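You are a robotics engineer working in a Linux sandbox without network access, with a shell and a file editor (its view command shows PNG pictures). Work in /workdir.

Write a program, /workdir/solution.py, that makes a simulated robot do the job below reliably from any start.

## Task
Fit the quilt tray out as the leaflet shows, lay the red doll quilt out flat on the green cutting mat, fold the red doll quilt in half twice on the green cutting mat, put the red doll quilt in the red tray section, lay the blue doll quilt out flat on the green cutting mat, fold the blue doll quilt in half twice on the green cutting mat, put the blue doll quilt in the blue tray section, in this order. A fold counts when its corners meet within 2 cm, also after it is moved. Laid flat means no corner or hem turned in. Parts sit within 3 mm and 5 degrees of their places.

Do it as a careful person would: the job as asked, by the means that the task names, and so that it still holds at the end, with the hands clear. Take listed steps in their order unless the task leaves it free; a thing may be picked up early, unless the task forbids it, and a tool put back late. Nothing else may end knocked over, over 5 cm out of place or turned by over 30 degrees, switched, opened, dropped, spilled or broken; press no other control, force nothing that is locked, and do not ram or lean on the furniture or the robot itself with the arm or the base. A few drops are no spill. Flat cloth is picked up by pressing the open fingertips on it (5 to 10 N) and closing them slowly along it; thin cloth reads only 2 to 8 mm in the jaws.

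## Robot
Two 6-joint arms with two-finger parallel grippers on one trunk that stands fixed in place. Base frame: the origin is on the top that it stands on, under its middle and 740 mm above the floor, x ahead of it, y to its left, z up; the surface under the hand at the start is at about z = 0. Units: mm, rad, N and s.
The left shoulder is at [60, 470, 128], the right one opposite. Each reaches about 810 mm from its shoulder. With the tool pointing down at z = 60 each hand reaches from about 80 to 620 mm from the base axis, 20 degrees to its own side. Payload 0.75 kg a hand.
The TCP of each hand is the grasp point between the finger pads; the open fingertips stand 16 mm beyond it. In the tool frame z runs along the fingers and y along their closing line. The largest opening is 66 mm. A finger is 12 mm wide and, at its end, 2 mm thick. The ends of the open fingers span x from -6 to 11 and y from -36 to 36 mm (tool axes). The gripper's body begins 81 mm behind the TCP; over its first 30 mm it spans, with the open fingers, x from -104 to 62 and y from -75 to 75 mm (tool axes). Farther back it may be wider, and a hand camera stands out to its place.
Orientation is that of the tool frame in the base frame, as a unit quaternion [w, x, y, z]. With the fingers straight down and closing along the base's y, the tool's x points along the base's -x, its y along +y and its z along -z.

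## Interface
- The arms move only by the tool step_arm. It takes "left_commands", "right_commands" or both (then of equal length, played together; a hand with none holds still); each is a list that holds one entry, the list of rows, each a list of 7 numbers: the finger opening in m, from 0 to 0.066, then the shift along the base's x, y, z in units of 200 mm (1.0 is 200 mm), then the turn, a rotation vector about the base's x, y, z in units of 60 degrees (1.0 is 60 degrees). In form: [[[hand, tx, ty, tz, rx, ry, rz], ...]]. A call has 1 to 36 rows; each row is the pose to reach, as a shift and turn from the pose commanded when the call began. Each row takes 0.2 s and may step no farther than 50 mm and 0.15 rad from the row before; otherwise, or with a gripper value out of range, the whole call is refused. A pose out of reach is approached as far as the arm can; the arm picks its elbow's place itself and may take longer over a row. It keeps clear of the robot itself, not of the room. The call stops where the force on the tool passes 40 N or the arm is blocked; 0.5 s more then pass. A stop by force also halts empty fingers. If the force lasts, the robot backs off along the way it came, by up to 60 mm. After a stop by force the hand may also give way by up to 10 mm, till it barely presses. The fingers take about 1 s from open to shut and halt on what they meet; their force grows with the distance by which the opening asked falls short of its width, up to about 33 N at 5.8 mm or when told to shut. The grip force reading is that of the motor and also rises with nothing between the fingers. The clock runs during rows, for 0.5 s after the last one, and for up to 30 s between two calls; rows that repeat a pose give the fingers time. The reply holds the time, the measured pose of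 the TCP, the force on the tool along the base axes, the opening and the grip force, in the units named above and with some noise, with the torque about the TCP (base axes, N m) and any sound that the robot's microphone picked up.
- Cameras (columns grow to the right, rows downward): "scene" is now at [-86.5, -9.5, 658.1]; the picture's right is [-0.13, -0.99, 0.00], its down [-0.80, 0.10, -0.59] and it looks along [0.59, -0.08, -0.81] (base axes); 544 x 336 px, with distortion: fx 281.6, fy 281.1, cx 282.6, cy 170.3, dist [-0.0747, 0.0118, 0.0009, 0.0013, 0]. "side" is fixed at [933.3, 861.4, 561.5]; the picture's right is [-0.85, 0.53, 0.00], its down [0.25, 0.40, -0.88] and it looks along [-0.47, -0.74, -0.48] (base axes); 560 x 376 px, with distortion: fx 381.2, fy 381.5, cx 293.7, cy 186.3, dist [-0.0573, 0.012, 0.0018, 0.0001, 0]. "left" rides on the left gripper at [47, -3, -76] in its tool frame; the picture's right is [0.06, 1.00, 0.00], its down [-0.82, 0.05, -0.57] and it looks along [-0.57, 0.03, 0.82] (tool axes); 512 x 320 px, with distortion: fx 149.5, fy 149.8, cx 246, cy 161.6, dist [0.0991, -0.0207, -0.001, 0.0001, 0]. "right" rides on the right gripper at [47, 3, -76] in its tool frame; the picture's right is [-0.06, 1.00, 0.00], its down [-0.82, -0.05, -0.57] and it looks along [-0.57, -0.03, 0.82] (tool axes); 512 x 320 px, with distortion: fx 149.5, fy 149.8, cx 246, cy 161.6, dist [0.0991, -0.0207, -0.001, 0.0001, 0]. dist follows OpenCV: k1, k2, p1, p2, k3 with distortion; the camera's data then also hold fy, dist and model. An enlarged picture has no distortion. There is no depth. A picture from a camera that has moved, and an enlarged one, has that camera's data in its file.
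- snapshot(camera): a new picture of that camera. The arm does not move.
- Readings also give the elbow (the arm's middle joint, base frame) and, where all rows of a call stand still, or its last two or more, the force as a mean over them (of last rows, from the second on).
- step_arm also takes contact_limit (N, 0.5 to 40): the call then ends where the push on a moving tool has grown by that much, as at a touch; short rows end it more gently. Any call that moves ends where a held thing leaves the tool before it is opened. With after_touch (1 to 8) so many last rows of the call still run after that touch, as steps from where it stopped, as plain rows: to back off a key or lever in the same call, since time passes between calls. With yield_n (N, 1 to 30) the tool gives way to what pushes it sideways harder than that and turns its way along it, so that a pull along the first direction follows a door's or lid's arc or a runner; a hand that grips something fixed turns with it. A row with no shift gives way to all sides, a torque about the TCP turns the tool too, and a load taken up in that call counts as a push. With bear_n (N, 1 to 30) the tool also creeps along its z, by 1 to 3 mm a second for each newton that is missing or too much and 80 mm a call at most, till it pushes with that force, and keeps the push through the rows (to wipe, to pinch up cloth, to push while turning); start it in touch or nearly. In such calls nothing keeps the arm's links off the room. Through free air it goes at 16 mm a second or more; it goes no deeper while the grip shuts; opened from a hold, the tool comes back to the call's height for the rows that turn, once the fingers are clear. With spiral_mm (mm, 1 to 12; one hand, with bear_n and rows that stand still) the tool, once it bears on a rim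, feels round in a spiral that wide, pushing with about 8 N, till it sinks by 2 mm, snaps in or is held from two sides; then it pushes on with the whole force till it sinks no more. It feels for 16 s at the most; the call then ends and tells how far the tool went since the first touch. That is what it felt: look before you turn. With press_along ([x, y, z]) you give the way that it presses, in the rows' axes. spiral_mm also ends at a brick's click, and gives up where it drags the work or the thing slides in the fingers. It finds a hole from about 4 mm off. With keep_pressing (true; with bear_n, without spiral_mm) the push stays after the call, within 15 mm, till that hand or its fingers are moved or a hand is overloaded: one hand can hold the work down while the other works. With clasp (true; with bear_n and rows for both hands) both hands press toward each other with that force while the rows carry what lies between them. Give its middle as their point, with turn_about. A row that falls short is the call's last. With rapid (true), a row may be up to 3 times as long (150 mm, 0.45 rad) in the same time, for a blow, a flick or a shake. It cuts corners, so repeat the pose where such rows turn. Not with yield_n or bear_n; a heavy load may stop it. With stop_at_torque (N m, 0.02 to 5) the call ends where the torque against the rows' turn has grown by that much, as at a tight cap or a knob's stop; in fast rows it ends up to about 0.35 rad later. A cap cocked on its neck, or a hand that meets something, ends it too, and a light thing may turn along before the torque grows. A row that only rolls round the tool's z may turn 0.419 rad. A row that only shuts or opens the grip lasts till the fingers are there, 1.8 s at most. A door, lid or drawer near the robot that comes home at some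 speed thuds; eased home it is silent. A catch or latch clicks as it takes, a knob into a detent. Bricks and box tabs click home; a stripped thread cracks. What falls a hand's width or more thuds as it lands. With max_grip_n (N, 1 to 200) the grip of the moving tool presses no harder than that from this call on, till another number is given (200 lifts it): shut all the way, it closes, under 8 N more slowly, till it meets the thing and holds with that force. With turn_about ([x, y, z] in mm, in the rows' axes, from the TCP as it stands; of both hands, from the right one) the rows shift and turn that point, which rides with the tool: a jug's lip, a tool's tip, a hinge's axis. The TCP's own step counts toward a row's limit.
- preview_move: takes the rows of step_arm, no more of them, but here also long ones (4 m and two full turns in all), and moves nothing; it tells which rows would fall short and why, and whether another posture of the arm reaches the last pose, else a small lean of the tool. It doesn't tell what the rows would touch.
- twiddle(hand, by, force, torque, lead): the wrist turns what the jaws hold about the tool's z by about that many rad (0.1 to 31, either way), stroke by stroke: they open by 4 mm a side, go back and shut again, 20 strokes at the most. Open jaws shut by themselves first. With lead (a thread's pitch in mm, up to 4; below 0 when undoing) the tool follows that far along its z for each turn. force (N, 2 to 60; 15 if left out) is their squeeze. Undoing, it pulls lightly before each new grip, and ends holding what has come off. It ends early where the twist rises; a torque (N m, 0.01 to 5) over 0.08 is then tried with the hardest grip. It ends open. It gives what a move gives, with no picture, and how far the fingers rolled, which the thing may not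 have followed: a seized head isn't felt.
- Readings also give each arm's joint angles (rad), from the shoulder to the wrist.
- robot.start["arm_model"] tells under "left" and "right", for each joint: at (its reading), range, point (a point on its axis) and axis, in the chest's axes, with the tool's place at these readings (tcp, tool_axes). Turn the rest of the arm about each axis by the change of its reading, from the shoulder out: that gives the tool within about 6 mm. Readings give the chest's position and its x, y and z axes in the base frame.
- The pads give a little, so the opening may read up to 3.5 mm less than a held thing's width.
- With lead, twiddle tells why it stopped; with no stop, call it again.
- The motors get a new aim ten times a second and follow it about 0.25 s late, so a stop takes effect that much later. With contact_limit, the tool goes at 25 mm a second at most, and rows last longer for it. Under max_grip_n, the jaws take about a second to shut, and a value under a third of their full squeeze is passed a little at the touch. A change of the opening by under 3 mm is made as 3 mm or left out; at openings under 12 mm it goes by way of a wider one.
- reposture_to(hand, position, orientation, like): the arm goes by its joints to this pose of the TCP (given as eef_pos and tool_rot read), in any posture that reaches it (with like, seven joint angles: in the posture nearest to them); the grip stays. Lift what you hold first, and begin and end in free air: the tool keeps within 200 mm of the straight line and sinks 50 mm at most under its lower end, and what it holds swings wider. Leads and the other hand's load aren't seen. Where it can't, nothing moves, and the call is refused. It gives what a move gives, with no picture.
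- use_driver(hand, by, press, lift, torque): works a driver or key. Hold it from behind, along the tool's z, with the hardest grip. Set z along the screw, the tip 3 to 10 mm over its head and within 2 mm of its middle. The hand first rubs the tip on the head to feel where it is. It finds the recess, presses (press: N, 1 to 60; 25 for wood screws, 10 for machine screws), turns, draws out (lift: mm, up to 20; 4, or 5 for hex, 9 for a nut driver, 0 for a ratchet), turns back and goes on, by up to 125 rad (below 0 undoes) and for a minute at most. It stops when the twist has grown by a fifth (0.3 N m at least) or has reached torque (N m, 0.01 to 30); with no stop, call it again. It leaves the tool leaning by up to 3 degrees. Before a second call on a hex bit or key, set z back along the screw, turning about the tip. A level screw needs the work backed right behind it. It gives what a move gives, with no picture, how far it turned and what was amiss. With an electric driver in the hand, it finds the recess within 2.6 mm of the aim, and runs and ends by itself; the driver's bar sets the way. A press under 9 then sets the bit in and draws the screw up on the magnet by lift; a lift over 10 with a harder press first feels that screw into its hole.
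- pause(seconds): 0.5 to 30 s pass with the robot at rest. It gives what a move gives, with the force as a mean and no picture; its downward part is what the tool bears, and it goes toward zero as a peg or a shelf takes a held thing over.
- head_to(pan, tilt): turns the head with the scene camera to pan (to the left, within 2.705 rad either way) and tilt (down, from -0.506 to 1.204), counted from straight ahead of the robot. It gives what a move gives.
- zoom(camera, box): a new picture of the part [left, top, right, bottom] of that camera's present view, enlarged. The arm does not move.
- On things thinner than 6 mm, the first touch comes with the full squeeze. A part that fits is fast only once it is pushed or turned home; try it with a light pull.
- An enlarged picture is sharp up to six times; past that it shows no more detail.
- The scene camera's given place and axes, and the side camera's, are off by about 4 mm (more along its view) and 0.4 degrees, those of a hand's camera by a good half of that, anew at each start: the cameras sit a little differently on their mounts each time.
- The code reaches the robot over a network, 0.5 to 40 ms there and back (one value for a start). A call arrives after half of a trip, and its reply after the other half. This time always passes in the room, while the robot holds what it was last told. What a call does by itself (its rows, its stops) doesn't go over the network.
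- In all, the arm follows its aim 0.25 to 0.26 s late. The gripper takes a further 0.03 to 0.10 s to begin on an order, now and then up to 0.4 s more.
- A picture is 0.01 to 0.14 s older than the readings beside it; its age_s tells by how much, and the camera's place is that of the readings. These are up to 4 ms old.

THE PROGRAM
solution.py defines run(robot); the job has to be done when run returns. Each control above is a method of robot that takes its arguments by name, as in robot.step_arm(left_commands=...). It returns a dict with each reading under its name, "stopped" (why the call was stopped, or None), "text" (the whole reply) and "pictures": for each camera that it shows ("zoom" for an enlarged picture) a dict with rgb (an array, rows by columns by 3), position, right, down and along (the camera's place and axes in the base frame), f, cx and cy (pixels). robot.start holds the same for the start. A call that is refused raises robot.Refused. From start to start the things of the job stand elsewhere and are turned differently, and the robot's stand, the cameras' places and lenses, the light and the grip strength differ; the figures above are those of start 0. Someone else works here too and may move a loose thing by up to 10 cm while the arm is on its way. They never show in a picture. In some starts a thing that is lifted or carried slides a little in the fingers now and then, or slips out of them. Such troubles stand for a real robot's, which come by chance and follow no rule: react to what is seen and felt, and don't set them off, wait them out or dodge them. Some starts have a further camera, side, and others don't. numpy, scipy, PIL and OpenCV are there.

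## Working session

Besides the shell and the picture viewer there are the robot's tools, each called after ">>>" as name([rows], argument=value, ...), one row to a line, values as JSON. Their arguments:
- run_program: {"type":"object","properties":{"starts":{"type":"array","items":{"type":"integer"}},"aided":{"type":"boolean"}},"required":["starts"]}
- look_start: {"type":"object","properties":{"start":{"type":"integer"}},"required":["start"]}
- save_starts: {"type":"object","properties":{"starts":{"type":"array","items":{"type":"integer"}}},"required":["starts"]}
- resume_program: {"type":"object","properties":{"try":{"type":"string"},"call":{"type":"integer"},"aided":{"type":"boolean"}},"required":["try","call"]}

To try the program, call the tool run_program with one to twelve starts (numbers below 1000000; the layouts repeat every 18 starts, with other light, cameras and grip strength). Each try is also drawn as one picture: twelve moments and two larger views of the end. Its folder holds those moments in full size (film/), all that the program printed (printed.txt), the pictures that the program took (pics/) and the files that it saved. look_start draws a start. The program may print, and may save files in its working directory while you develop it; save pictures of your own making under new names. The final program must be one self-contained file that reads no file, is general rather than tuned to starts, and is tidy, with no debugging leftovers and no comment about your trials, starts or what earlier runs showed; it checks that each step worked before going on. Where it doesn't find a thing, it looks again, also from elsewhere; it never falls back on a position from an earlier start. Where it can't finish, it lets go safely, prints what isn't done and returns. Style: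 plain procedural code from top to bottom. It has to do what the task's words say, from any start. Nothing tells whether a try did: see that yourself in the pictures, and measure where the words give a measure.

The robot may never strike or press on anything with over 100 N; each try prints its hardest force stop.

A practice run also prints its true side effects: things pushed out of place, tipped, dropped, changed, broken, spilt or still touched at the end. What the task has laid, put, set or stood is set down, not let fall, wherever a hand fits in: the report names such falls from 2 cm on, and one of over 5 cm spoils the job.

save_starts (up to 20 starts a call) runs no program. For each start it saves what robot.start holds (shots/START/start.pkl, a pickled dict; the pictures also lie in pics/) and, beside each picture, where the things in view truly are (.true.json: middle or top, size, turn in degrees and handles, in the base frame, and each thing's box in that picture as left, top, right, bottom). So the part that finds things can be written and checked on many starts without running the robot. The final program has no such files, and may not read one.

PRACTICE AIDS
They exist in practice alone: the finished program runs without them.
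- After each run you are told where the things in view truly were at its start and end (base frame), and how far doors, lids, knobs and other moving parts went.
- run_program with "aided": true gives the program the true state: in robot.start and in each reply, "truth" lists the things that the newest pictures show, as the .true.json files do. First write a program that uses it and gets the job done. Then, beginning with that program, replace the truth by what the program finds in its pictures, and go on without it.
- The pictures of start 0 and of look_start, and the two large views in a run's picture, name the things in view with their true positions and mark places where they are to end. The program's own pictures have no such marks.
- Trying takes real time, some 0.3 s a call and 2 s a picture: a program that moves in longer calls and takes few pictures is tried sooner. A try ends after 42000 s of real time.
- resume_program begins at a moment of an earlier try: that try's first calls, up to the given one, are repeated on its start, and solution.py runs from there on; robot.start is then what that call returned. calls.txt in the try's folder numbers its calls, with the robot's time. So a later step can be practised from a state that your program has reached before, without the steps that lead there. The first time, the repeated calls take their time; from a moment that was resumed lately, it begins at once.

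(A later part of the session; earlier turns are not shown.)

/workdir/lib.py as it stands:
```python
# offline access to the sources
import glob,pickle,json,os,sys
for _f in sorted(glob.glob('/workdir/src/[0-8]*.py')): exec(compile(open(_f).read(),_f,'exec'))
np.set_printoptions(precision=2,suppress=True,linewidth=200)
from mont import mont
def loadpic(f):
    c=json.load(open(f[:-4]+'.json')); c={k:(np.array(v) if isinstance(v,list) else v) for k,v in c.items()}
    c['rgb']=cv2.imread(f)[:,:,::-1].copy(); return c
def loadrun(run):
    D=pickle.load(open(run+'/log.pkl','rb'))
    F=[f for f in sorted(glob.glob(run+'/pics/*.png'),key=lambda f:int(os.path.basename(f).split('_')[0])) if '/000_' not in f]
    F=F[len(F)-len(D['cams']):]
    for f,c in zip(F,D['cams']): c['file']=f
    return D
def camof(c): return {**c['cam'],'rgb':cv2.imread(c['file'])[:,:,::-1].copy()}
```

```bash
cd /workdir; cat stages.py; for d in runs/049_start{34,35,36,37,38,39,40,41,42,44}; do echo "== $d"; grep "TRUE.*pack at" $d/log.txt | awk '{$1="";$2="";$3="";print}' | sed 's/pack at//; s/order//' | awk '/ pain| pashut| paend|section/' | cut -c1-150; done | head -100
```

```text
# stages.py cols stage,stage run:index ... : montage of stage pictures of attempts (index as in summ.py's k)
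import glob
import sys
from lib import *
import summ
cols=int(sys.argv[1]); names=sys.argv[2].split(','); ims=[]
for arg in sys.argv[3:]:
    run,k=arg.split(':'); run=glob.glob('runs/'+run.replace('_','_start'))[0]; _,A=summ.attempts(run); D=loadrun(run)
    a=[a for a in A if a['k']==int(k)][0]
    for n in names:
        if n in a['st']: im=cv2.imread(D['cams'][a['st'][n]['k']]['file'])
        else: im=np.zeros((100,100,3),'uint8')
        cv2.putText(im,'%s %s'%(arg,n),(4,22),0,0.7,(0,255,255),2); ims.append(im)
mont('tmp/m.png',ims,cols,1600//cols,int(1600//cols*0.66))
== runs/049_start34
   red section  [238. -23.]  [1 2 3 0] d [[2, 0], [-6, -4], [-3, 10]] z [ 3. 9. 11. 20.] top 31.0 SPREAD 14
   red pain  [253. -21.]  [1 2 3 0] d [[-7, -2], [-15, -7], [-17, 8]] z [ 3. 7. 8. 21.] top 38.0 SPREAD 19
   red pashut  [252. -21.]  [1 2 3 0] d [[-10, -3], [-16, -8], [-19, 9]] z [ 3. 14. 16. 30.] top 47.0 SPREAD 21
   red paend  [ 232. -491.]  [1 2 3 0] d [[-13, -2], [-17, -7], [-21, 12]] z [ 9. 38. 43. 48.] top 65.0 SPREAD 24
   red section  [ 212. -496.]  [1 2 3 0] d [[2, -5], [-4, -7], [-8, 10]] z [ 9. 15. 18. 25.] top 38.0 SPREAD 18
   blue section  [238. -21.]  [0 1 3 2] d [[1, -11], [23, -8], [11, 9]] z [ 3. 3. 3. 30.] top 38.0 SPREAD 24
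   blue pain  [243. -22.]  [0 3 1 2] d [[36, -2], [1, -11], [6, 10]] z [ 3. 3. 4. 28.] top 47.0 SPREAD 36
   blue pashut  [240. -22.]  [0 3 1 2] d [[35, -1], [4, -11], [4, 17]] z [ 3. 3. 8. 40.] top 49.0 SPREAD 36
   blue paend  [ 441. -494.]  [3 0 1 2] d [[-28, -7], [-26, -13], [-28, 24]] z [19. 28. 39. 56.] top 66.0 SPREAD 37
   blue section  [ 396. -477.]  [2 1 3 0] d [[3, 14], [1, -44], [1, -2]] z [51. 62. 64. 75.] top 84.0 SPREAD 58
== runs/049_start35
   red section  [252. -30.]  [1 2 3 0] d [[-21, 2], [-19, 1], [-2, 16]] z [ 3. 5. 14. 21.] top 36.0 SPREAD 24
   red pain  [266. -28.]  [1 2 3 0] d [[-31, -1], [-30, -3], [-15, 15]] z [ 3. 3. 12. 24.] top 40.0 SPREAD 31
   red pashut  [268. -26.]  [1 2 3 0] d [[-36, -3], [-35, -3], [-18, 21]] z [ 3. 12. 23. 45.] top 47.0 SPREAD 36
   red paend  [ 249. -492.]  [1 2 3 0] d [[-36, -10], [-38, -3], [-22, 38]] z [11. 36. 45. 66.] top 66.0 SPREAD 50
   red section  [ 225. -503.]  [1 2 3 0] d [[-19, -4], [-18, -2], [-4, 16]] z [ 9. 12. 20. 27.] top 44.0 SPREAD 25
   blue section  [239. -15.]  [0 1 2 3] d [[-8, -6], [-9, -15], [-2, -6]] z [ 3. 8. 11. 20.] top 38.0 SPREAD 17
   blue pain  [247. -15.]  [0 1 2 3] d [[-9, -7], [-11, -16], [-6, -6]] z [ 3. 6. 9. 18.] top 42.0 SPREAD 19
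   blue pashut  [246. -15.]  [0 1 2 3] d [[-8, -7], [-12, -17], [-7, -6]] z [ 3. 7. 13. 23.] top 47.0 SPREAD 21
   blue paend  [ 426. -483.]  [0 1 2 3] d [[-6, -8], [-11, -17], [-6, -2]] z [ 9. 11. 34. 41.] top 63.0 SPREAD 20
   blue section  [ 421. -483.]  [0 1 2 3] d [[-12, -9], [-12, -19], [-8, -7]] z [ 9. 11. 15. 24.] top 41.0 SPREAD 22
== runs/049_start36
   red section  [255. 30.]  [0 2 3 1] d [[-31, -8], [-18, 4], [-18, 11]] z [ 3. 3. 4. 27.] top 37.0 SPREAD 32
   red pain  [268. 35.]  [0 2 3 1] d [[-40, -13], [-28, 0], [-28, 6]] z [ 3. 3. 5. 18.] top 38.0 SPREAD 42
   red pashut  [267. 36.]  [0 2 3 1] d [[-38, -15], [-29, -2], [-31, 7]] z [ 3. 3. 7. 33.] top 47.0 SPREAD 41
   blue section  [243. 43.]  [0 2 1 3] d [[-21, -13], [-15, 2], [-19, -4]] z [ 3. 3. 6. 17.] top 33.0 SPREAD 25
   blue pain  [248. 44.]  [0 2 1 3] d [[-21, -15], [-16, 0], [-21, -5]] z [ 3. 3. 5. 16.] top 33.0 SPREAD 26
   blue pashut  [242. 44.]  [0 2 1 3] d [[-22, -15], [-16, 1], [-20, -3]] z [ 3. 3. 4. 16.] top 43.0 SPREAD 27
   blue paend  [ 420. -426.]  [0 1 2 3] d [[-17, -5], [-16, -22], [-22, -6]] z [14. 15. 18. 36.] top 64.0 SPREAD 27
   blue section  [ 414. -427.]  [0 1 2 3] d [[-17, -3], [-22, -18], [-21, -7]] z [ 9. 9. 9. 22.] top 35.0 SPREAD 28
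== runs/049_start37
   red section  [248. 34.]  [2 1 0 3] d [[-4, 6], [-5, -10], [5, 4]] z [ 3. 9. 11. 27.] top 35.0 SPREAD 17
   red pain  [258. 35.]  [2 1 0 3] d [[-9, 4], [-10, -11], [-5, 4]] z [ 3. 7. 9. 27.] top 41.0 SPREAD 16
   red pashut  [254. 35.]  [2 1 0 3] d [[-9, 3], [-9, -12], [-4, 8]] z [ 3. 10. 17. 37.] top 44.0 SPREAD 21
   red paend  [ 219. -434.]  [2 1 0 3] d [[-10, 1], [-9, -12], [-7, 13]] z [ 9. 27. 39. 54.] top 65.0 SPREAD 25
   red section  [ 210. -434.]  [2 1 0 3] d [[-4, -1], [-5, -15], [-1, -1]] z [ 9. 15. 18. 32.] top 44.0 SPREAD 16
   blue section  [248. 40.]  [3 0 1 2] d [[-2, -2], [-3, -19], [1, -3]] z [ 3. 9. 14. 29.] top 33.0 SPREAD 19
   blue pain  [257. 40.]  [3 0 1 2] d [[-5, -2], [-4, -18], [-7, -3]] z [ 3. 8. 11. 29.] top 45.0 SPREAD 18
   blue pashut  [256. 40.]  [3 0 1 2] d [[-9, -3], [-8, -18], [-8, -2]] z [ 5. 13. 24. 32.] top 44.0 SPREAD 20
   blue paend  [ 424. -429.]  [3 0 1 2] d [[-4, -3], [-5, -13], [-9, 4]] z [10. 32. 46. 47.] top 61.0 SPREAD 17
   blue section  [ 412. -430.]  [3 0 1 2] d [[1, -6], [-2, -20], [-3, -2]] z [ 9. 16. 21. 33.] top 38.0 SPREAD 20
== runs/049_start38
   red section  [255. -23.]  [1 2 3 0] d [[-23, 3], [-25, 3], [-9, 18]] z [ 3. 3. 10. 20.] top 34.0 SPREAD 25
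   red pain  [237. -21.]  [2 1 3 0] d [[43, 5], [-3, 0], [11, 17]] z [ 3. 4. 8. 18.] top 37.0 SPREAD 46
   red pashut  [280. -10.]  [1 2 3 0] d [[-45, -10], [-49, -10], [-37, 11]] z [ 3. 6. 16. 33.] top 45.0 SPREAD 50
   red paend  [ 254. -482.]  [1 2 3 0] d [[-39, -17], [-43, -12], [-35, 18]] z [17. 34. 44. 56.] top 66.0 SPREAD 45
   red section  [ 216. -506.]  [1 0 2 3] d [[3, 23], [-13, -7], [-14, 14]] z [50. 64. 64. 66.] top 73.0 SPREAD 34
   blue section  [241. -11.]  [0 2 1 3] d [[-4, -12], [-17, 22], [-15, 15]] z [ 3. 3. 7. 16.] top 42.0 SPREAD 36
   blue pain  [247. -22.]  [2 0 1 3] d [[0, 12], [-21, 33], [-18, 26]] z [ 3. 4. 6. 16.] top 44.0 SPREAD 39
   blue pashut  [247. -19.]  [2 0 1 3] d [[-3, 10], [-23, 29], [-20, 23]] z [ 4. 8. 8. 20.] top 46.0 SPREAD 37
   blue paend  [ 436. -494.]  [2 1 0 3] d [[-32, 22], [-14, 15], [-30, 24]] z [22. 23. 24. 39.] top 60.0 SPREAD 39
   blue section  [ 420. -482.]  [0 2 1 3] d [[-2, -24], [-18, 8], [-19, 9]] z [ 9. 9. 13. 24.] top 43.0 SPREAD 37
== runs/049_start39
   red section  [240. -22.]  [2 1 0 3] d [[-6, 7], [-1, -3], [-6, 13]] z [ 3. 9. 14. 27.] top 31.0 SPREAD 17
   red pain  [252. -21.]  [2 1 0 3] d [[-14, 5], [-8, -5], [-17, 13]] z [ 3. 8. 13. 27.] top 39.0 SPREAD 21
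   red pashut  [250. -21.]  [2 1 0 3] d [[-14, 5], [-6, -3], [-17, 18]] z [ 3. 10. 24. 37.] top 45.0 SPREAD 25
   red paend  [ 216. -493.]  [2 1 0 3] d [[-12, 2], [-10, 6], [-20, 27]] z [16. 33. 55. 55.] top 66.0 SPREAD 34
   red section  [ 204. -498.]  [2 1 0 3] d [[-5, -1], [3, -5], [-9, 14]] z [ 9. 15. 20. 33.] top 41.0 SPREAD 22
   blue section  [243. -15.]  [0 1 2 3] d [[-14, 1], [-21, 1], [-21, 19]] z [ 3. 5. 11. 17.] top 41.0 SPREAD 28
   blue pain  [257. -12.]  [0 1 2 3] d [[-23, -2], [-30, -2], [-32, 16]] z [ 3. 3. 7. 15.] top 48.0 SPREAD 36
   blue pashut  [260. -11.]  [0 1 2 3] d [[-29, -5], [-34, -6], [-37, 14]] z [ 3. 10. 14. 20.] top 54.0 SPREAD 40
   blue paend  [ 430. -485.]  [0 1 3 2] d [[-27, -7], [-38, 11], [-32, -10]] z [ 9. 31. 35. 36.] top 66.0 SPREAD 40
   blue section  [ 421. -490.]  [0 1 2 3] d [[-20, -6], [-25, -8], [-33, 15]] z [ 9. 9. 13. 21.] top 51.0 SPREAD 36
== runs/049_start40
   red section  [251. -27.]  [1 0 3 2] d [[-11, -2], [-14, -4], [-8, 14]] z [ 3. 6. 10. 21.] top 36.0 SPREAD 19
   red pain  [250. -30.]  [0 1 3 2] d [[14, 4], [-6, -1], [-6, 18]] z [ 3. 3. 6. 22.] top 46.0 SPREAD 24
   red pashut  [251. -31.]  [0 1 3 2] d [[14, 5], [-6, 0], [-10, 20]] z [ 3. 3. 6. 30.] top 48.0 SPREAD 28
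   red paend  [ 219. -494.]  [0 1 3 2] d [[5, 8], [-12, -1], [-13, 19]] z [ 9. 9. 29. 41.] top 61.0 SPREAD 23
   red section  [ 211. -488.]  [1 0 3 2] d [[-7, -9], [-12, -8], [-9, 9]] z [ 9. 13. 18. 26.] top 41.0 SPREAD 18
   blue section  [245. -19.]  [1 3 0 2] d [[-9, -13], [-4, 4], [-3, 10]] z [ 5. 7. 8. 22.] top 43.0 SPREAD 24
   blue pain  [253. -19.]  [1 3 0 2] d [[-10, -13], [-7, 4], [-9, 9]] z [ 3. 3. 6. 19.] top 52.0 SPREAD 22
   blue pashut  [240. -30.]  [3 1 0 2] d [[8, 11], [0, 16], [0, 20]] z [ 3. 4. 6. 23.] top 47.0 SPREAD 20
   blue paend  [ 411. -482.]  [1 0 3 2] d [[0, -5], [6, -19], [2, -1]] z [ 9. 15. 17. 36.] top 67.0 SPREAD 20
   blue section  [ 403. -482.]  [1 3 0 2] d [[-4, -21], [-1, -5], [0, -5]] z [ 9. 12. 14. 26.] top 48.0 SPREAD 21
== runs/049_start41
   red section  [241. 34.]  [1 3 2 0] d [[-4, -18], [-6, 12], [-9, -5]] z [ 4. 4. 8. 21.] top 32.0 SPREAD 30
   red pain  [251. 35.]  [1 3 2 0] d [[-4, -19], [-11, 10], [-13, -7]] z [ 3. 3. 8. 18.] top 39.0 SPREAD 30
   red pashut  [255. 36.]  [1 2 3 0] d [[-17, 8], [-15, -22], [-20, -6]] z [ 3. 6. 18. 22.] top 47.0 SPREAD 30
   red paend  [ 228. -419.]  [1 2 0 3] d [[-15, 2], [-23, 0], [-18, -16]] z [ 9. 19. 42. 46.] top 68.0 SPREAD 24
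   red section  [ 218. -421.]  [1 2 3 0] d [[-11, 4], [-12, -20], [-21, 0]] z [ 9. 13. 15. 25.] top 39.0 SPREAD 24
   blue section  [253. 36.]  [0 2 1 3] d [[-25, -17], [-19, 11], [-29, 16]] z [ 3. 3. 4. 11.] top 34.0 SPREAD 33
   blue pain  [265. 39.]  [0 1 2 3] d [[-24, 8], [-17, -19], [-35, 13]] z [ 3. 3. 3. 10.] top 50.0 SPREAD 37
   blue pashut  [265. 42.]  [0 1 2 3] d [[-28, 5], [-17, -22], [-37, 9]] z [ 3. 3. 3. 11.] top 41.0 SPREAD 38
   blue paend  [ 431. -407.]  [0 2 1 3] d [[-14, -18], [-24, 1], [-34, 4]] z [ 9. 9. 20. 29.] top 58.0 SPREAD 34
   blue section  [ 427. -407.]  [0 1 2 3] d [[-23, 1], [-22, -30], [-34, 6]] z [ 9. 9. 9. 15.] top 44.0 SPREAD 38
== runs/049_start42
   red section  [250. -29.]  [1 2 3 0] d [[-10, 6], [-9, -1], [-11, 16]] z [ 3. 8. 15. 21.] top 32.0 SPREAD 19
   red pain  [269. -25.]  [1 2 3 0] d [[-21, 1], [-21, -6], [-26, 11]] z [ 3. 3. 12. 18.] top 45.0 SPREAD 28
   red pashut  [266. -25.]  [1 2 3 0] d [[-19, 2], [-20, -5], [-24, 13]] z [ 3. 3. 19. 30.] top 49.0 SPREAD 27
   red paend  [ 240. -493.]  [1 2 3 0] d [[-13, -5], [-19, -3], [-27, 18]] z [ 9. 22. 44. 53.] top 73.0 SPREAD 32
   red section  [ 216. -499.]  [1 2 3 0] d [[-6, -2], [-4, -5], [-10, 14]] z [ 9. 14. 21. 27.] top 39.0 SPREAD 20
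   blue section  [245. -24.]  [3 0 1 2] d [[1, 4], [3, -12], [-5, 8]] z [ 3. 9. 13. 20.] top 31.0 SPREAD 22
   blue pain  [256. -23.]  [3 0 1 2] d [[-4, 2], [1, -15], [-13, 6]] z [ 3. 8. 11. 19.] top 42.0 SPREAD 25
   blue pashut  [253. -23.]  [3 0 1 2] d [[-6, 2], [-2, -15], [-14, 7]] z [ 4. 9. 21. 21.] top 47.0 SPREAD 25
   blue paend  [ 425. -490.]  [3 0 2 1] d [[-4, 1], [-13, 10], [1, -10]] z [10. 28. 41. 47.] top 67.0 SPREAD 24
   blue section  [ 414. -490.]  [3 0 1 2] d [[2, -1], [7, -16], [-8, 6]] z [ 9. 15. 19. 28.] top 42.0 SPREAD 27
== runs/049_start44
   red section  [239. 31.]  [3 2 1 0] d [[-10, 5], [-8, -8], [1, 9]] z [ 3. 11. 12. 23.] top 48.0 SPREAD 19
   red pain  [251. 30.]  [3 2 1 0] d [[-21, 5], [-19, -8], [-11, 11]] z [ 3. 10. 15. 23.] top 54.0 SPREAD 22
```

```bash
cd /workdir; python3 stages.py 3 pain,pashut,paend 049_34:176 049_38:102 049_44:124 049_36:120
```

```text
(no output)
```

View /workdir/tmp/m.png

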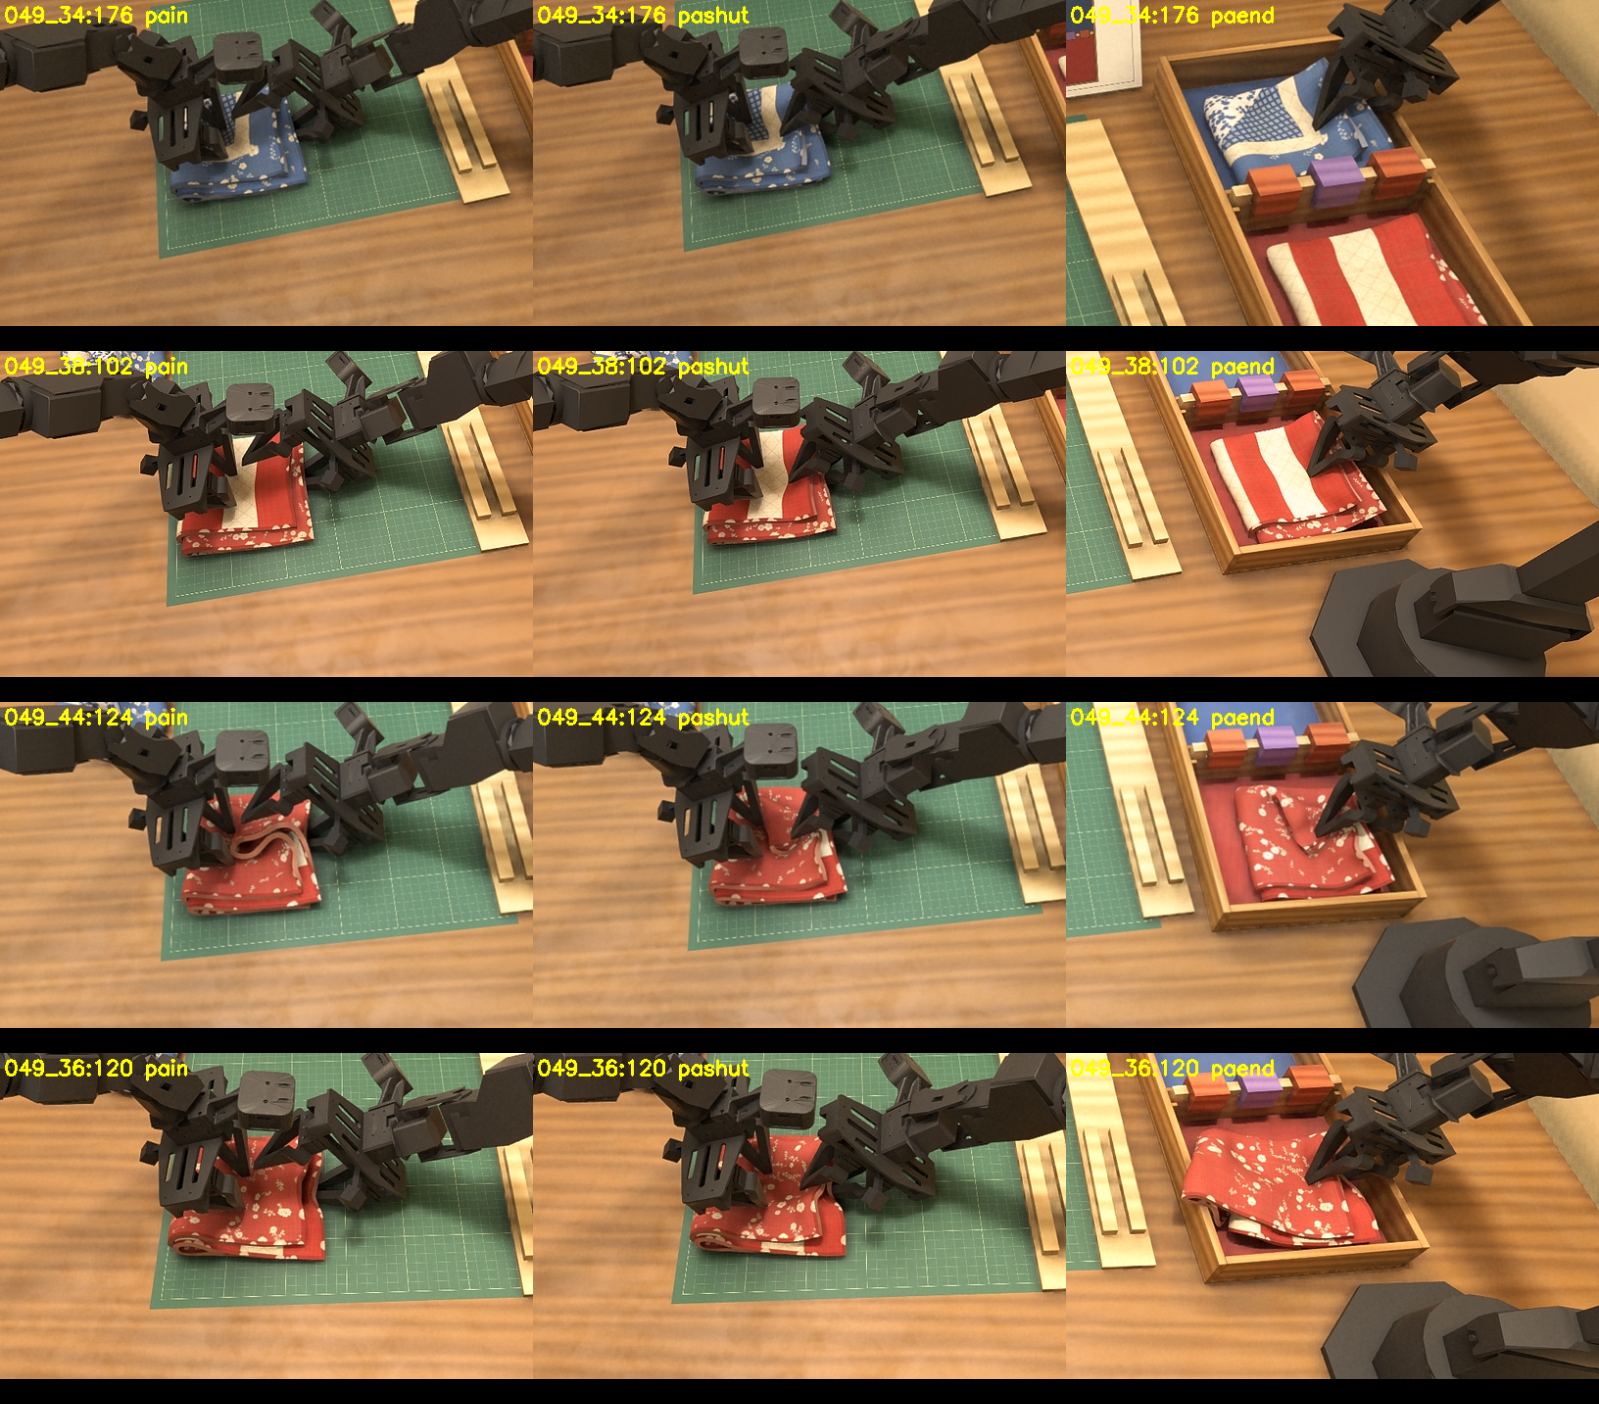

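```bash
cd /workdir; cat an4.py; python3 an4.py runs/049_start* 2>&1 | cut -c1-210 | head -60
```

```text
from summ import *
print('start col b p | per hand(R,L): seen-true near(x,in) far(x,in) | gap | shut: tip->corner (x,in,z) | B moved shut, end, final | end: gap tip->T corner | final T-tip | tip-Bflat')
for run in sys.argv[1:]:
    D,A=attempts(run)
    for a in A:
        S=a['st']; f=a['flat']; aw,lw=ax(f[:,:2]); p=a['par'][0]
        if 'f1end' not in S: continue
        for h,n,fa,inw in (('right',0,1,lw),('left',3,2,-lw)):
            L=lambda d:I([d[:2]@aw,d[:2]@inw]); L3=lambda d:I([d[:2]@aw,d[:2]@inw,d[2]])
            t0=S['f1shut']['tools'][h][0]; t1=S['f1end']['tools'][h][0]
            s='%s%s b%d p%d %s see n(%s) f(%s) g%.1f tip(%s) c(%s) B(%s)'%(run[-2:],a['colour'][0],p['bite'],p['press'],h[0],L(a['seenflat'][n]-f[n,:2]),L(a['seenflat'][fa]-f[fa,:2]),S['f1shut']['gap'][h],L(t0-f[fa]),L3(S['f1shut']['C'][fa]-t0),L(S['f1shut']['C'][n]-f[n]))
            if 'fold_like_page' in S:
                F=S['fold_like_page']['C']; s+=' | g%.1f tip(%s) c(%s) B(%s) | T-tip(%s) B(%s)'%(S['f1end']['gap'][h],L(t1-f[n]),L3(S['f1end']['C'][fa]-t1),L(S['f1end']['C'][n]-f[n]),L(F[fa]-t1),L(F[n]-f[n]))
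            else: s+=' | g%.1f z%d'%(S['f1end']['gap'][h],t1[2])
            print(s)
start col b p | per hand(R,L): seen-true near(x,in) far(x,in) | gap | shut: tip->corner (x,in,z) | B moved shut, end, final | end: gap tip->T corner | final T-tip | tip-Bflat
34r b21 p7 r see n(-1,-3) f(5,0) g8.2 tip(-14,18) c(16,-6,5) B(4,-1) | g0.0 tip(248,19) c(26,-15,-10) B(3,-1) | T-tip(25,-20) B(3,0)
34r b21 p7 l see n(-2,-3) f(5,-2) g7.6 tip(-12,16) c(15,-5,3) B(5,-2) | g2.6 tip(252,16) c(15,3,6) B(4,-2) | T-tip(22,-11) B(4,-2)
34r b21 p7 r see n(1,-5) f(4,-1) g6.2 tip(-14,16) c(19,-5,1) B(7,6) | g2.0 tip(22,14) c(-18,-5,8) B(20,4) | T-tip(-38,4) B(16,6)
34r b21 p7 l see n(-2,-3) f(4,-2) g3.4 tip(-13,15) c(19,4,-2) B(18,-7) | g2.8 tip(16,12) c(5,21,12) B(8,-7) | T-tip(-29,-27) B(9,-10)
34r b21 p7 r see n(1,-3) f(4,-3) g7.0 tip(-15,15) c(20,-5,-1) B(6,-1) | g0.0 tip(251,15) c(28,-13,-10) B(5,-1) | T-tip(28,-17) B(5,-1)
34r b21 p7 l see n(-1,-1) f(4,1) g7.0 tip(-13,19) c(20,-5,-2) B(6,-2) | g2.6 tip(248,19) c(16,-7,1) B(6,-2) | T-tip(25,-15) B(6,-2)
34r b21 p7 r see n(-2,-3) f(2,-1) g6.2 tip(-17,18) c(22,-5,-2) B(4,-2) | g2.6 tip(18,15) c(-16,9,10) B(1,1) | T-tip(-14,-12) B(0,-3)
34r b21 p7 l see n(-1,0) f(6,-4) g7.7 tip(-13,17) c(18,-4,-2) B(4,-1) | g1.8 tip(19,17) c(-17,-4,7) B(-1,2) | T-tip(-26,-9) B(-2,1)
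34b b28 p7 r see n(1,-3) f(2,0) g2.9 tip(-17,26) c(14,0,11) B(15,-1) | g2.5 tip(19,21) c(-18,-8,6) B(12,0) | T-tip(-30,-11) B(11,1)
34b b28 p7 l see n(-3,-1) f(3,-2) g3.2 tip(-16,25) c(12,-1,-2) B(10,0) | g2.6 tip(15,23) c(-13,-2,0) B(7,1) | T-tip(-22,-21) B(6,-4)
35r b21 p4 r see n(2,-3) f(3,1) g3.5 tip(-17,19) c(18,4,-3) B(12,-5) | g3.5 tip(21,13) c(4,17,15) B(10,-5) | T-tip(-33,-17) B(9,-6)
35r b21 p4 l see n(1,-2) f(8,-4) g5.6 tip(-13,17) c(13,-2,14) B(5,3) | g2.2 tip(19,13) c(-16,-7,12) B(14,4) | T-tip(-28,-6) B(12,5)
35b b28 p4 r see n(1,-1) f(2,1) g4.8 tip(-20,27) c(17,-11,-3) B(4,0) | g4.5 tip(21,20) c(-17,12,1) B(2,1) | T-tip(-28,-24) B(1,-1)
35b b28 p4 l see n(2,-4) f(3,-2) g3.6 tip(-19,25) c(20,-4,10) B(9,-3) | g3.1 tip(21,17) c(-23,-3,5) B(7,-1) | T-tip(-25,-9) B(6,-2)
36r b21 p7 r see n(0,-3) f(2,1) g2.6 tip(-17,20) c(20,-5,2) B(6,-1) | g0.0 z15
36r b21 p7 l see n(0,-5) f(5,0) g7.4 tip(-11,17) c(18,-5,0) B(5,-1) | g0.0 z16
36r b21 p7 r see n(-3,-1) f(3,0) g4.7 tip(-14,19) c(19,-7,0) B(3,1) | g0.0 z19
36r b21 p7 l see n(-3,-5) f(5,2) g7.0 tip(-13,21) c(20,-5,-1) B(6,-1) | g2.5 z18
36r b21 p7 r see n(-3,-3) f(5,3) g3.6 tip(-16,24) c(15,-5,-1) B(8,-1) | g2.5 tip(15,14) c(-17,2,12) B(4,1) | T-tip(-29,-7) B(4,-1)
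36r b21 p7 l see n(-3,-3) f(5,0) g3.2 tip(-14,19) c(20,3,-1) B(2,0) | g3.1 tip(18,13) c(-20,-5,-5) B(-5,5) | T-tip(-24,-8) B(-6,3)
36b b28 p7 r see n(3,3) f(0,-3) g3.8 tip(-19,26) c(15,-9,0) B(9,-2) | g3.6 tip(20,26) c(-14,11,3) B(2,5) | T-tip(-32,-15) B(2,3)
36b b28 p7 l see n(7,-5) f(5,-1) g5.3 tip(-12,26) c(14,-3,0) B(6,-2) | g5.3 tip(19,22) c(-16,0,5) B(3,0) | T-tip(-19,-22) B(4,-6)
37r b28 p7 r see n(-1,1) f(2,-1) g2.9 tip(-17,27) c(15,-1,15) B(6,1) | g2.2 tip(17,24) c(-14,-6,10) B(5,3) | T-tip(-15,-20) B(5,-1)
37r b28 p7 l see n(1,-5) f(4,1) g3.6 tip(-14,26) c(11,0,8) B(14,-4) | g3.2 tip(18,17) c(-10,-6,9) B(12,-3) | T-tip(-21,-12) B(11,-2)
37b b21 p4 r see n(2,-3) f(3,-1) g7.9 tip(-14,16) c(19,-6,0) B(8,-2) | g2.2 z10
37b b21 p4 l see n(1,-2) f(2,-1) g5.0 tip(-16,15) c(19,-3,2) B(3,-1) | g0.0 z14
37b b21 p4 r see n(-1,0) f(3,-1) g2.9 tip(-16,18) c(19,-2,-4) B(2,0) | g1.1 z14
37b b21 p4 l see n(-2,-2) f(4,-1) g3.6 tip(-16,17) c(18,-7,4) B(4,0) | g0.0 z15
37b b21 p4 r see n(-2,-1) f(3,-2) g2.5 tip(-16,16) c(20,-4,-3) B(-1,0) | g2.5 z15
37b b21 p4 l see n(-4,-2) f(5,-1) g1.4 tip(-15,17) c(17,-6,-1) B(2,-1) | g0.0 z13
37b b21 p4 r see n(-2,-1) f(1,-3) g2.5 tip(-20,17) c(21,-9,8) B(-1,1) | g2.2 tip(17,15) c(-21,-7,9) B(-4,2) | T-tip(-24,-16) B(-5,1)
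37b b21 p4 l see n(-4,-1) f(3,-1) g2.5 tip(-15,19) c(18,-3,3) B(3,-1) | g1.8 tip(15,15) c(-20,-5,4) B(1,4) | T-tip(-24,-10) B(-3,0)
38r b21 p4 r see n(1,-1) f(2,2) g3.9 tip(-18,20) c(19,3,-3) B(12,-4) | g4.3 tip(22,15) c(0,14,15) B(10,-4) | T-tip(-36,-15) B(9,-5)
38r b21 p4 l see n(2,-2) f(5,0) g3.1 tip(-16,20) c(17,-2,9) B(9,3) | g3.1 tip(20,13) c(-17,-5,8) B(9,4) | T-tip(-26,-8) B(9,4)
38b b28 p4 r see n(1,3) f(2,1) g3.5 tip(-19,28) c(14,-2,15) B(10,-5) | g2.3 tip(19,25) c(-23,-4,5) B(8,-5) | T-tip(-29,-10) B(7,-6)
38b b28 p4 l see n(0,-5) f(1,-1) g3.1 tip(-20,26) c(22,4,-2) B(7,-3) | g3.1 tip(19,17) c(-17,9,5) B(-1,0) | T-tip(-12,-15) B(-1,-1)
39r b28 p7 r see n(-1,1) f(5,-1) g4.8 tip(-14,27) c(10,-2,18) B(7,-1) | g2.4 z23
39r b28 p7 l see n(0,-4) f(3,-2) g7.2 tip(-14,21) c(17,-7,-2) B(6,-1) | g0.0 z19
39r b28 p7 r see n(-4,-2) f(7,2) g3.0 tip(-12,29) c(12,-1,15) B(1,0) | g2.4 tip(16,20) c(-16,-8,11) B(1,1) | T-tip(-22,-17) B(0,-4)
39r b28 p7 l see n(-3,-3) f(3,-7) g2.8 tip(-16,19) c(17,-1,10) B(1,0) | g2.4 tip(16,19) c(-16,-6,11) B(-3,2) | T-tip(-17,-15) B(-5,3)
39b b21 p4 r see n(5,-5) f(6,-2) g5.2 tip(-14,18) c(17,-3,-3) B(3,-2) | g0.0 tip(274,15) c(22,-12,-11) B(3,-2) | T-tip(22,-12) B(3,-2)
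39b b21 p4 l see n(1,1) f(1,0) g3.8 tip(-19,19) c(20,-6,-1) B(1,-2) | g0.0 tip(262,18) c(29,-15,-12) B(1,-2) | T-tip(29,-15) B(1,-2)
39b b21 p4 r see n(1,-6) f(1,-1) g4.4 tip(-20,18) c(21,-4,1) B(4,-3) | g0.0 z16
39b b21 p4 l see n(-1,-3) f(3,1) g5.0 tip(-18,20) c(17,-7,-3) B(0,0) | g0.0 z16
39b b21 p4 r see n(-1,-4) f(2,1) g4.8 tip(-18,21) c(19,-7,3) B(1,0) | g1.8 z17
39b b21 p4 l see n(-2,-3) f(4,0) g6.4 tip(-17,19) c(17,-7,-3) B(0,0) | g0.0 z17
39b b21 p4 r see n(0,-5) f(4,2) g2.8 tip(-17,22) c(14,0,16) B(7,-1) | g1.8 tip(19,11) c(-18,-7,11) B(5,0) | T-tip(-29,-11) B(4,2)
39b b21 p4 l see n(-3,-3) f(5,0) g3.2 tip(-14,21) c(18,4,0) B(3,0) | g3.0 tip(17,14) c(-20,-5,0) B(3,2) | T-tip(-22,-12) B(0,-2)
40r b28 p4 r see n(-1,-5) f(5,0) g4.0 tip(-12,29) c(11,-2,10) B(11,-6) | g3.8 tip(13,24) c(-13,-3,6) B(8,-3) | T-tip(-18,-30) B(6,-4)
40r b28 p4 l see n(1,0) f(4,1) g3.1 tip(-16,25) c(14,-2,-3) B(9,-1) | g2.9 tip(20,21) c(-11,-2,1) B(8,0) | T-tip(-21,-16) B(7,-3)
40b b21 p7 r see n(1,-1) f(2,3) g4.7 tip(-14,22) c(19,-5,-1) B(1,-1) | g0.0 z7
40b b21 p7 l see n(2,-7) f(3,-3) g2.3 tip(-19,18) c(20,-3,0) B(6,-5) | g0.0 z14
40b b21 p7 r see n(-1,-1) f(6,3) g2.3 tip(-13,23) c(18,-3,12) B(0,1) | g2.2 tip(19,15) c(-19,-8,7) B(0,1) | T-tip(-24,-10) B(-1,0)
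40b b21 p7 l see n(0,-7) f(5,-1) g3.8 tip(-18,18) c(18,1,12) B(7,-3) | g3.2 tip(23,8) c(-18,-8,10) B(7,-2) | T-tip(-28,-11) B(4,-2)
41r b28 p4 r see n(2,-1) f(4,0) g3.1 tip(-16,27) c(19,-2,9) B(10,-2) | g3.1 tip(21,22) c(-21,-5,5) B(6,-2) | T-tip(-21,-12) B(6,-3)
41r b28 p4 l see n(0,-4) f(5,-2) g4.3 tip(-15,23) c(15,-2,10) B(6,0) | g2.3 tip(18,17) c(-17,-4,6) B(4,1) | T-tip(-16,-13) B(4,0)
41b b21 p7 r see n(4,-5) f(1,1) g3.5 tip(-17,19) c(19,-4,0) B(5,1) | g0.0 z15
41b b21 p7 l see n(-2,-3) f(1,0) g3.9 tip(-18,18) c(19,2,-4) B(12,-7) | g3.5 z19
41b b21 p7 r see n(-1,-3) f(4,0) g2.7 tip(-16,21) c(13,-1,10) B(7,-1) | g2.7 tip(17,15) c(-16,-4,6) B(9,1) | T-tip(-27,-4) B(9,-1)
```

```bash
cd /workdir; sed -n 1,60p summ.py
```

```text
# summ.py runs... : one line per quilt attempt, from the truth beside the pictures
import sys,pickle,re,numpy as np
def unit(v): return v/np.linalg.norm(v)
def perp(v): return np.array([-v[1],v[0]])
def ax(c): a=unit(c[1]+c[2]-c[0]-c[3]); return a,perp(a)
def I(v): return ','.join('%d'%round(x) for x in v)
def attempts(run):
    D=pickle.load(open(run+'/log.pkl','rb')); A=[]; cur=None; lays=''; used=D['state'].get('used',[])
    for k,c in enumerate(D['cams']):
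        tag=c['tag'] or ''; C=c.get('C'); ph=tag.split()[-1] if tag else ''
        if 'outline' in c and 'layers' not in c and ph in('lay_by_hem','lay_by_corner'): lays+=ph[7].upper()
        if C is None: continue
        if c.get('accepted') and 'corners' in c and c['corners'] is not None and min(np.linalg.norm(c['corners'][i]-c['corners'][i-1]) for i in range(4))>240:
            F=c['corners']; o=[int(np.argmin(np.linalg.norm(C[:,:2]-F[j],axis=1))) for j in (0,1,2,3)]
            cur=dict(run=run,colour=tag.split()[0],lays=lays,order=o,flat=C[o],seenflat=F,k=k,st={},par=[u[2] for u in used if u[0]>k][:3]); A.append(cur); lays=''; continue
        if cur is None or (tag.split()[0] in('red','blue') and tag.split()[0]!=cur['colour']): continue
        name=c.get('stage') or (('in' if ph=='put_away' else None) if 'tray' in c else ph if 'outline' in c else None)
        if name and name not in cur['st'] and not name.startswith('lay'): cur['st'][name]=dict(c,C=C[cur['order']],k=k)
    return D,A
def pack(C,out):
    d=C[1:,:2]-C[0,:2]; al=d@out; ac=d@perp(out); sp=max(np.linalg.norm(a[:2]-b[:2]) for a in C for b in C)
    return 'al[%s] ac[%s] S%d'%(I(al),I(ac),round(sp))
def line(a):
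    S=a['st']; f=a['flat']; aw,lw=ax(f[:,:2]); p=a['par'][0] if a['par'] else {}
    s='%s %-8s k%d w%d b%d p%d'%(a['colour'][0],a['lays'],a['k'],np.linalg.norm(f[0]-f[3]),p.get('bite',0),p.get('press',0))
    if 'f1shut' in S: s+=' g%.1f/%.1f'%(S['f1shut']['gap']['right'],S['f1shut']['gap']['left'])
    ok=lambda c:'' if c.get('accepted') else '!REJ'
    if 'fold_like_page' in S:
        C=S['fold_like_page']['C']; r=(C[1]-C[0])[:2]; l=(C[2]-C[3])[:2]; s+=' F1 R(%s) L(%s)%s'%(I([-r@aw,-r@lw]),I([-l@aw,l@lw]),ok(S['fold_like_page']))
    if 'turn_strip' in S:
        C=S['turn_strip']['C']; out=unit((C[0]-C[3])[:2]); s+=ok(S['turn_strip'])
        if 'f2shut' in S: s+=' g%.1f'%S['f2shut']['gap']['left']
        if 'fold_by_end' in S: s+=' | F2 '+pack(S['fold_by_end']['C'],out)+ok(S['fold_by_end'])
    if 'turn_to_right_hand' in S:
        c=S['turn_to_right_hand']; out=-ax(c['corners'])[0] if c.get('accepted') else np.array([0,-1.]); s+=' | T '+pack(c['C'],out)+ok(c)
    if 'pashut' in S: s+=' g%.1f'%S['pashut']['gap']['right']
    if 'in' in S: s+=' | IN '+pack(S['in']['C'],-S['in']['tray'][:2,1])+' z%d-%d'%(S['in']['C'][:,2].min(),S['in']['C'][:,2].max())
    return s
if __name__=='__main__':
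    for run in sys.argv[1:]:
        try: D,A=attempts(run)
        except FileNotFoundError: print(run,'no log'); continue
        txt=open(run+'/log.txt').read()
        print(run.split('/')[-1],'takes%d'%len(re.findall(r'take \.\.\.',txt)),'t=%d'%max(l['r'].get('t',0) for l in D['log']),'EXC '+txt.strip().splitlines()[-1][:100] if 'Traceback' in txt else '')
        for a in A: print('  ',line(a))
```

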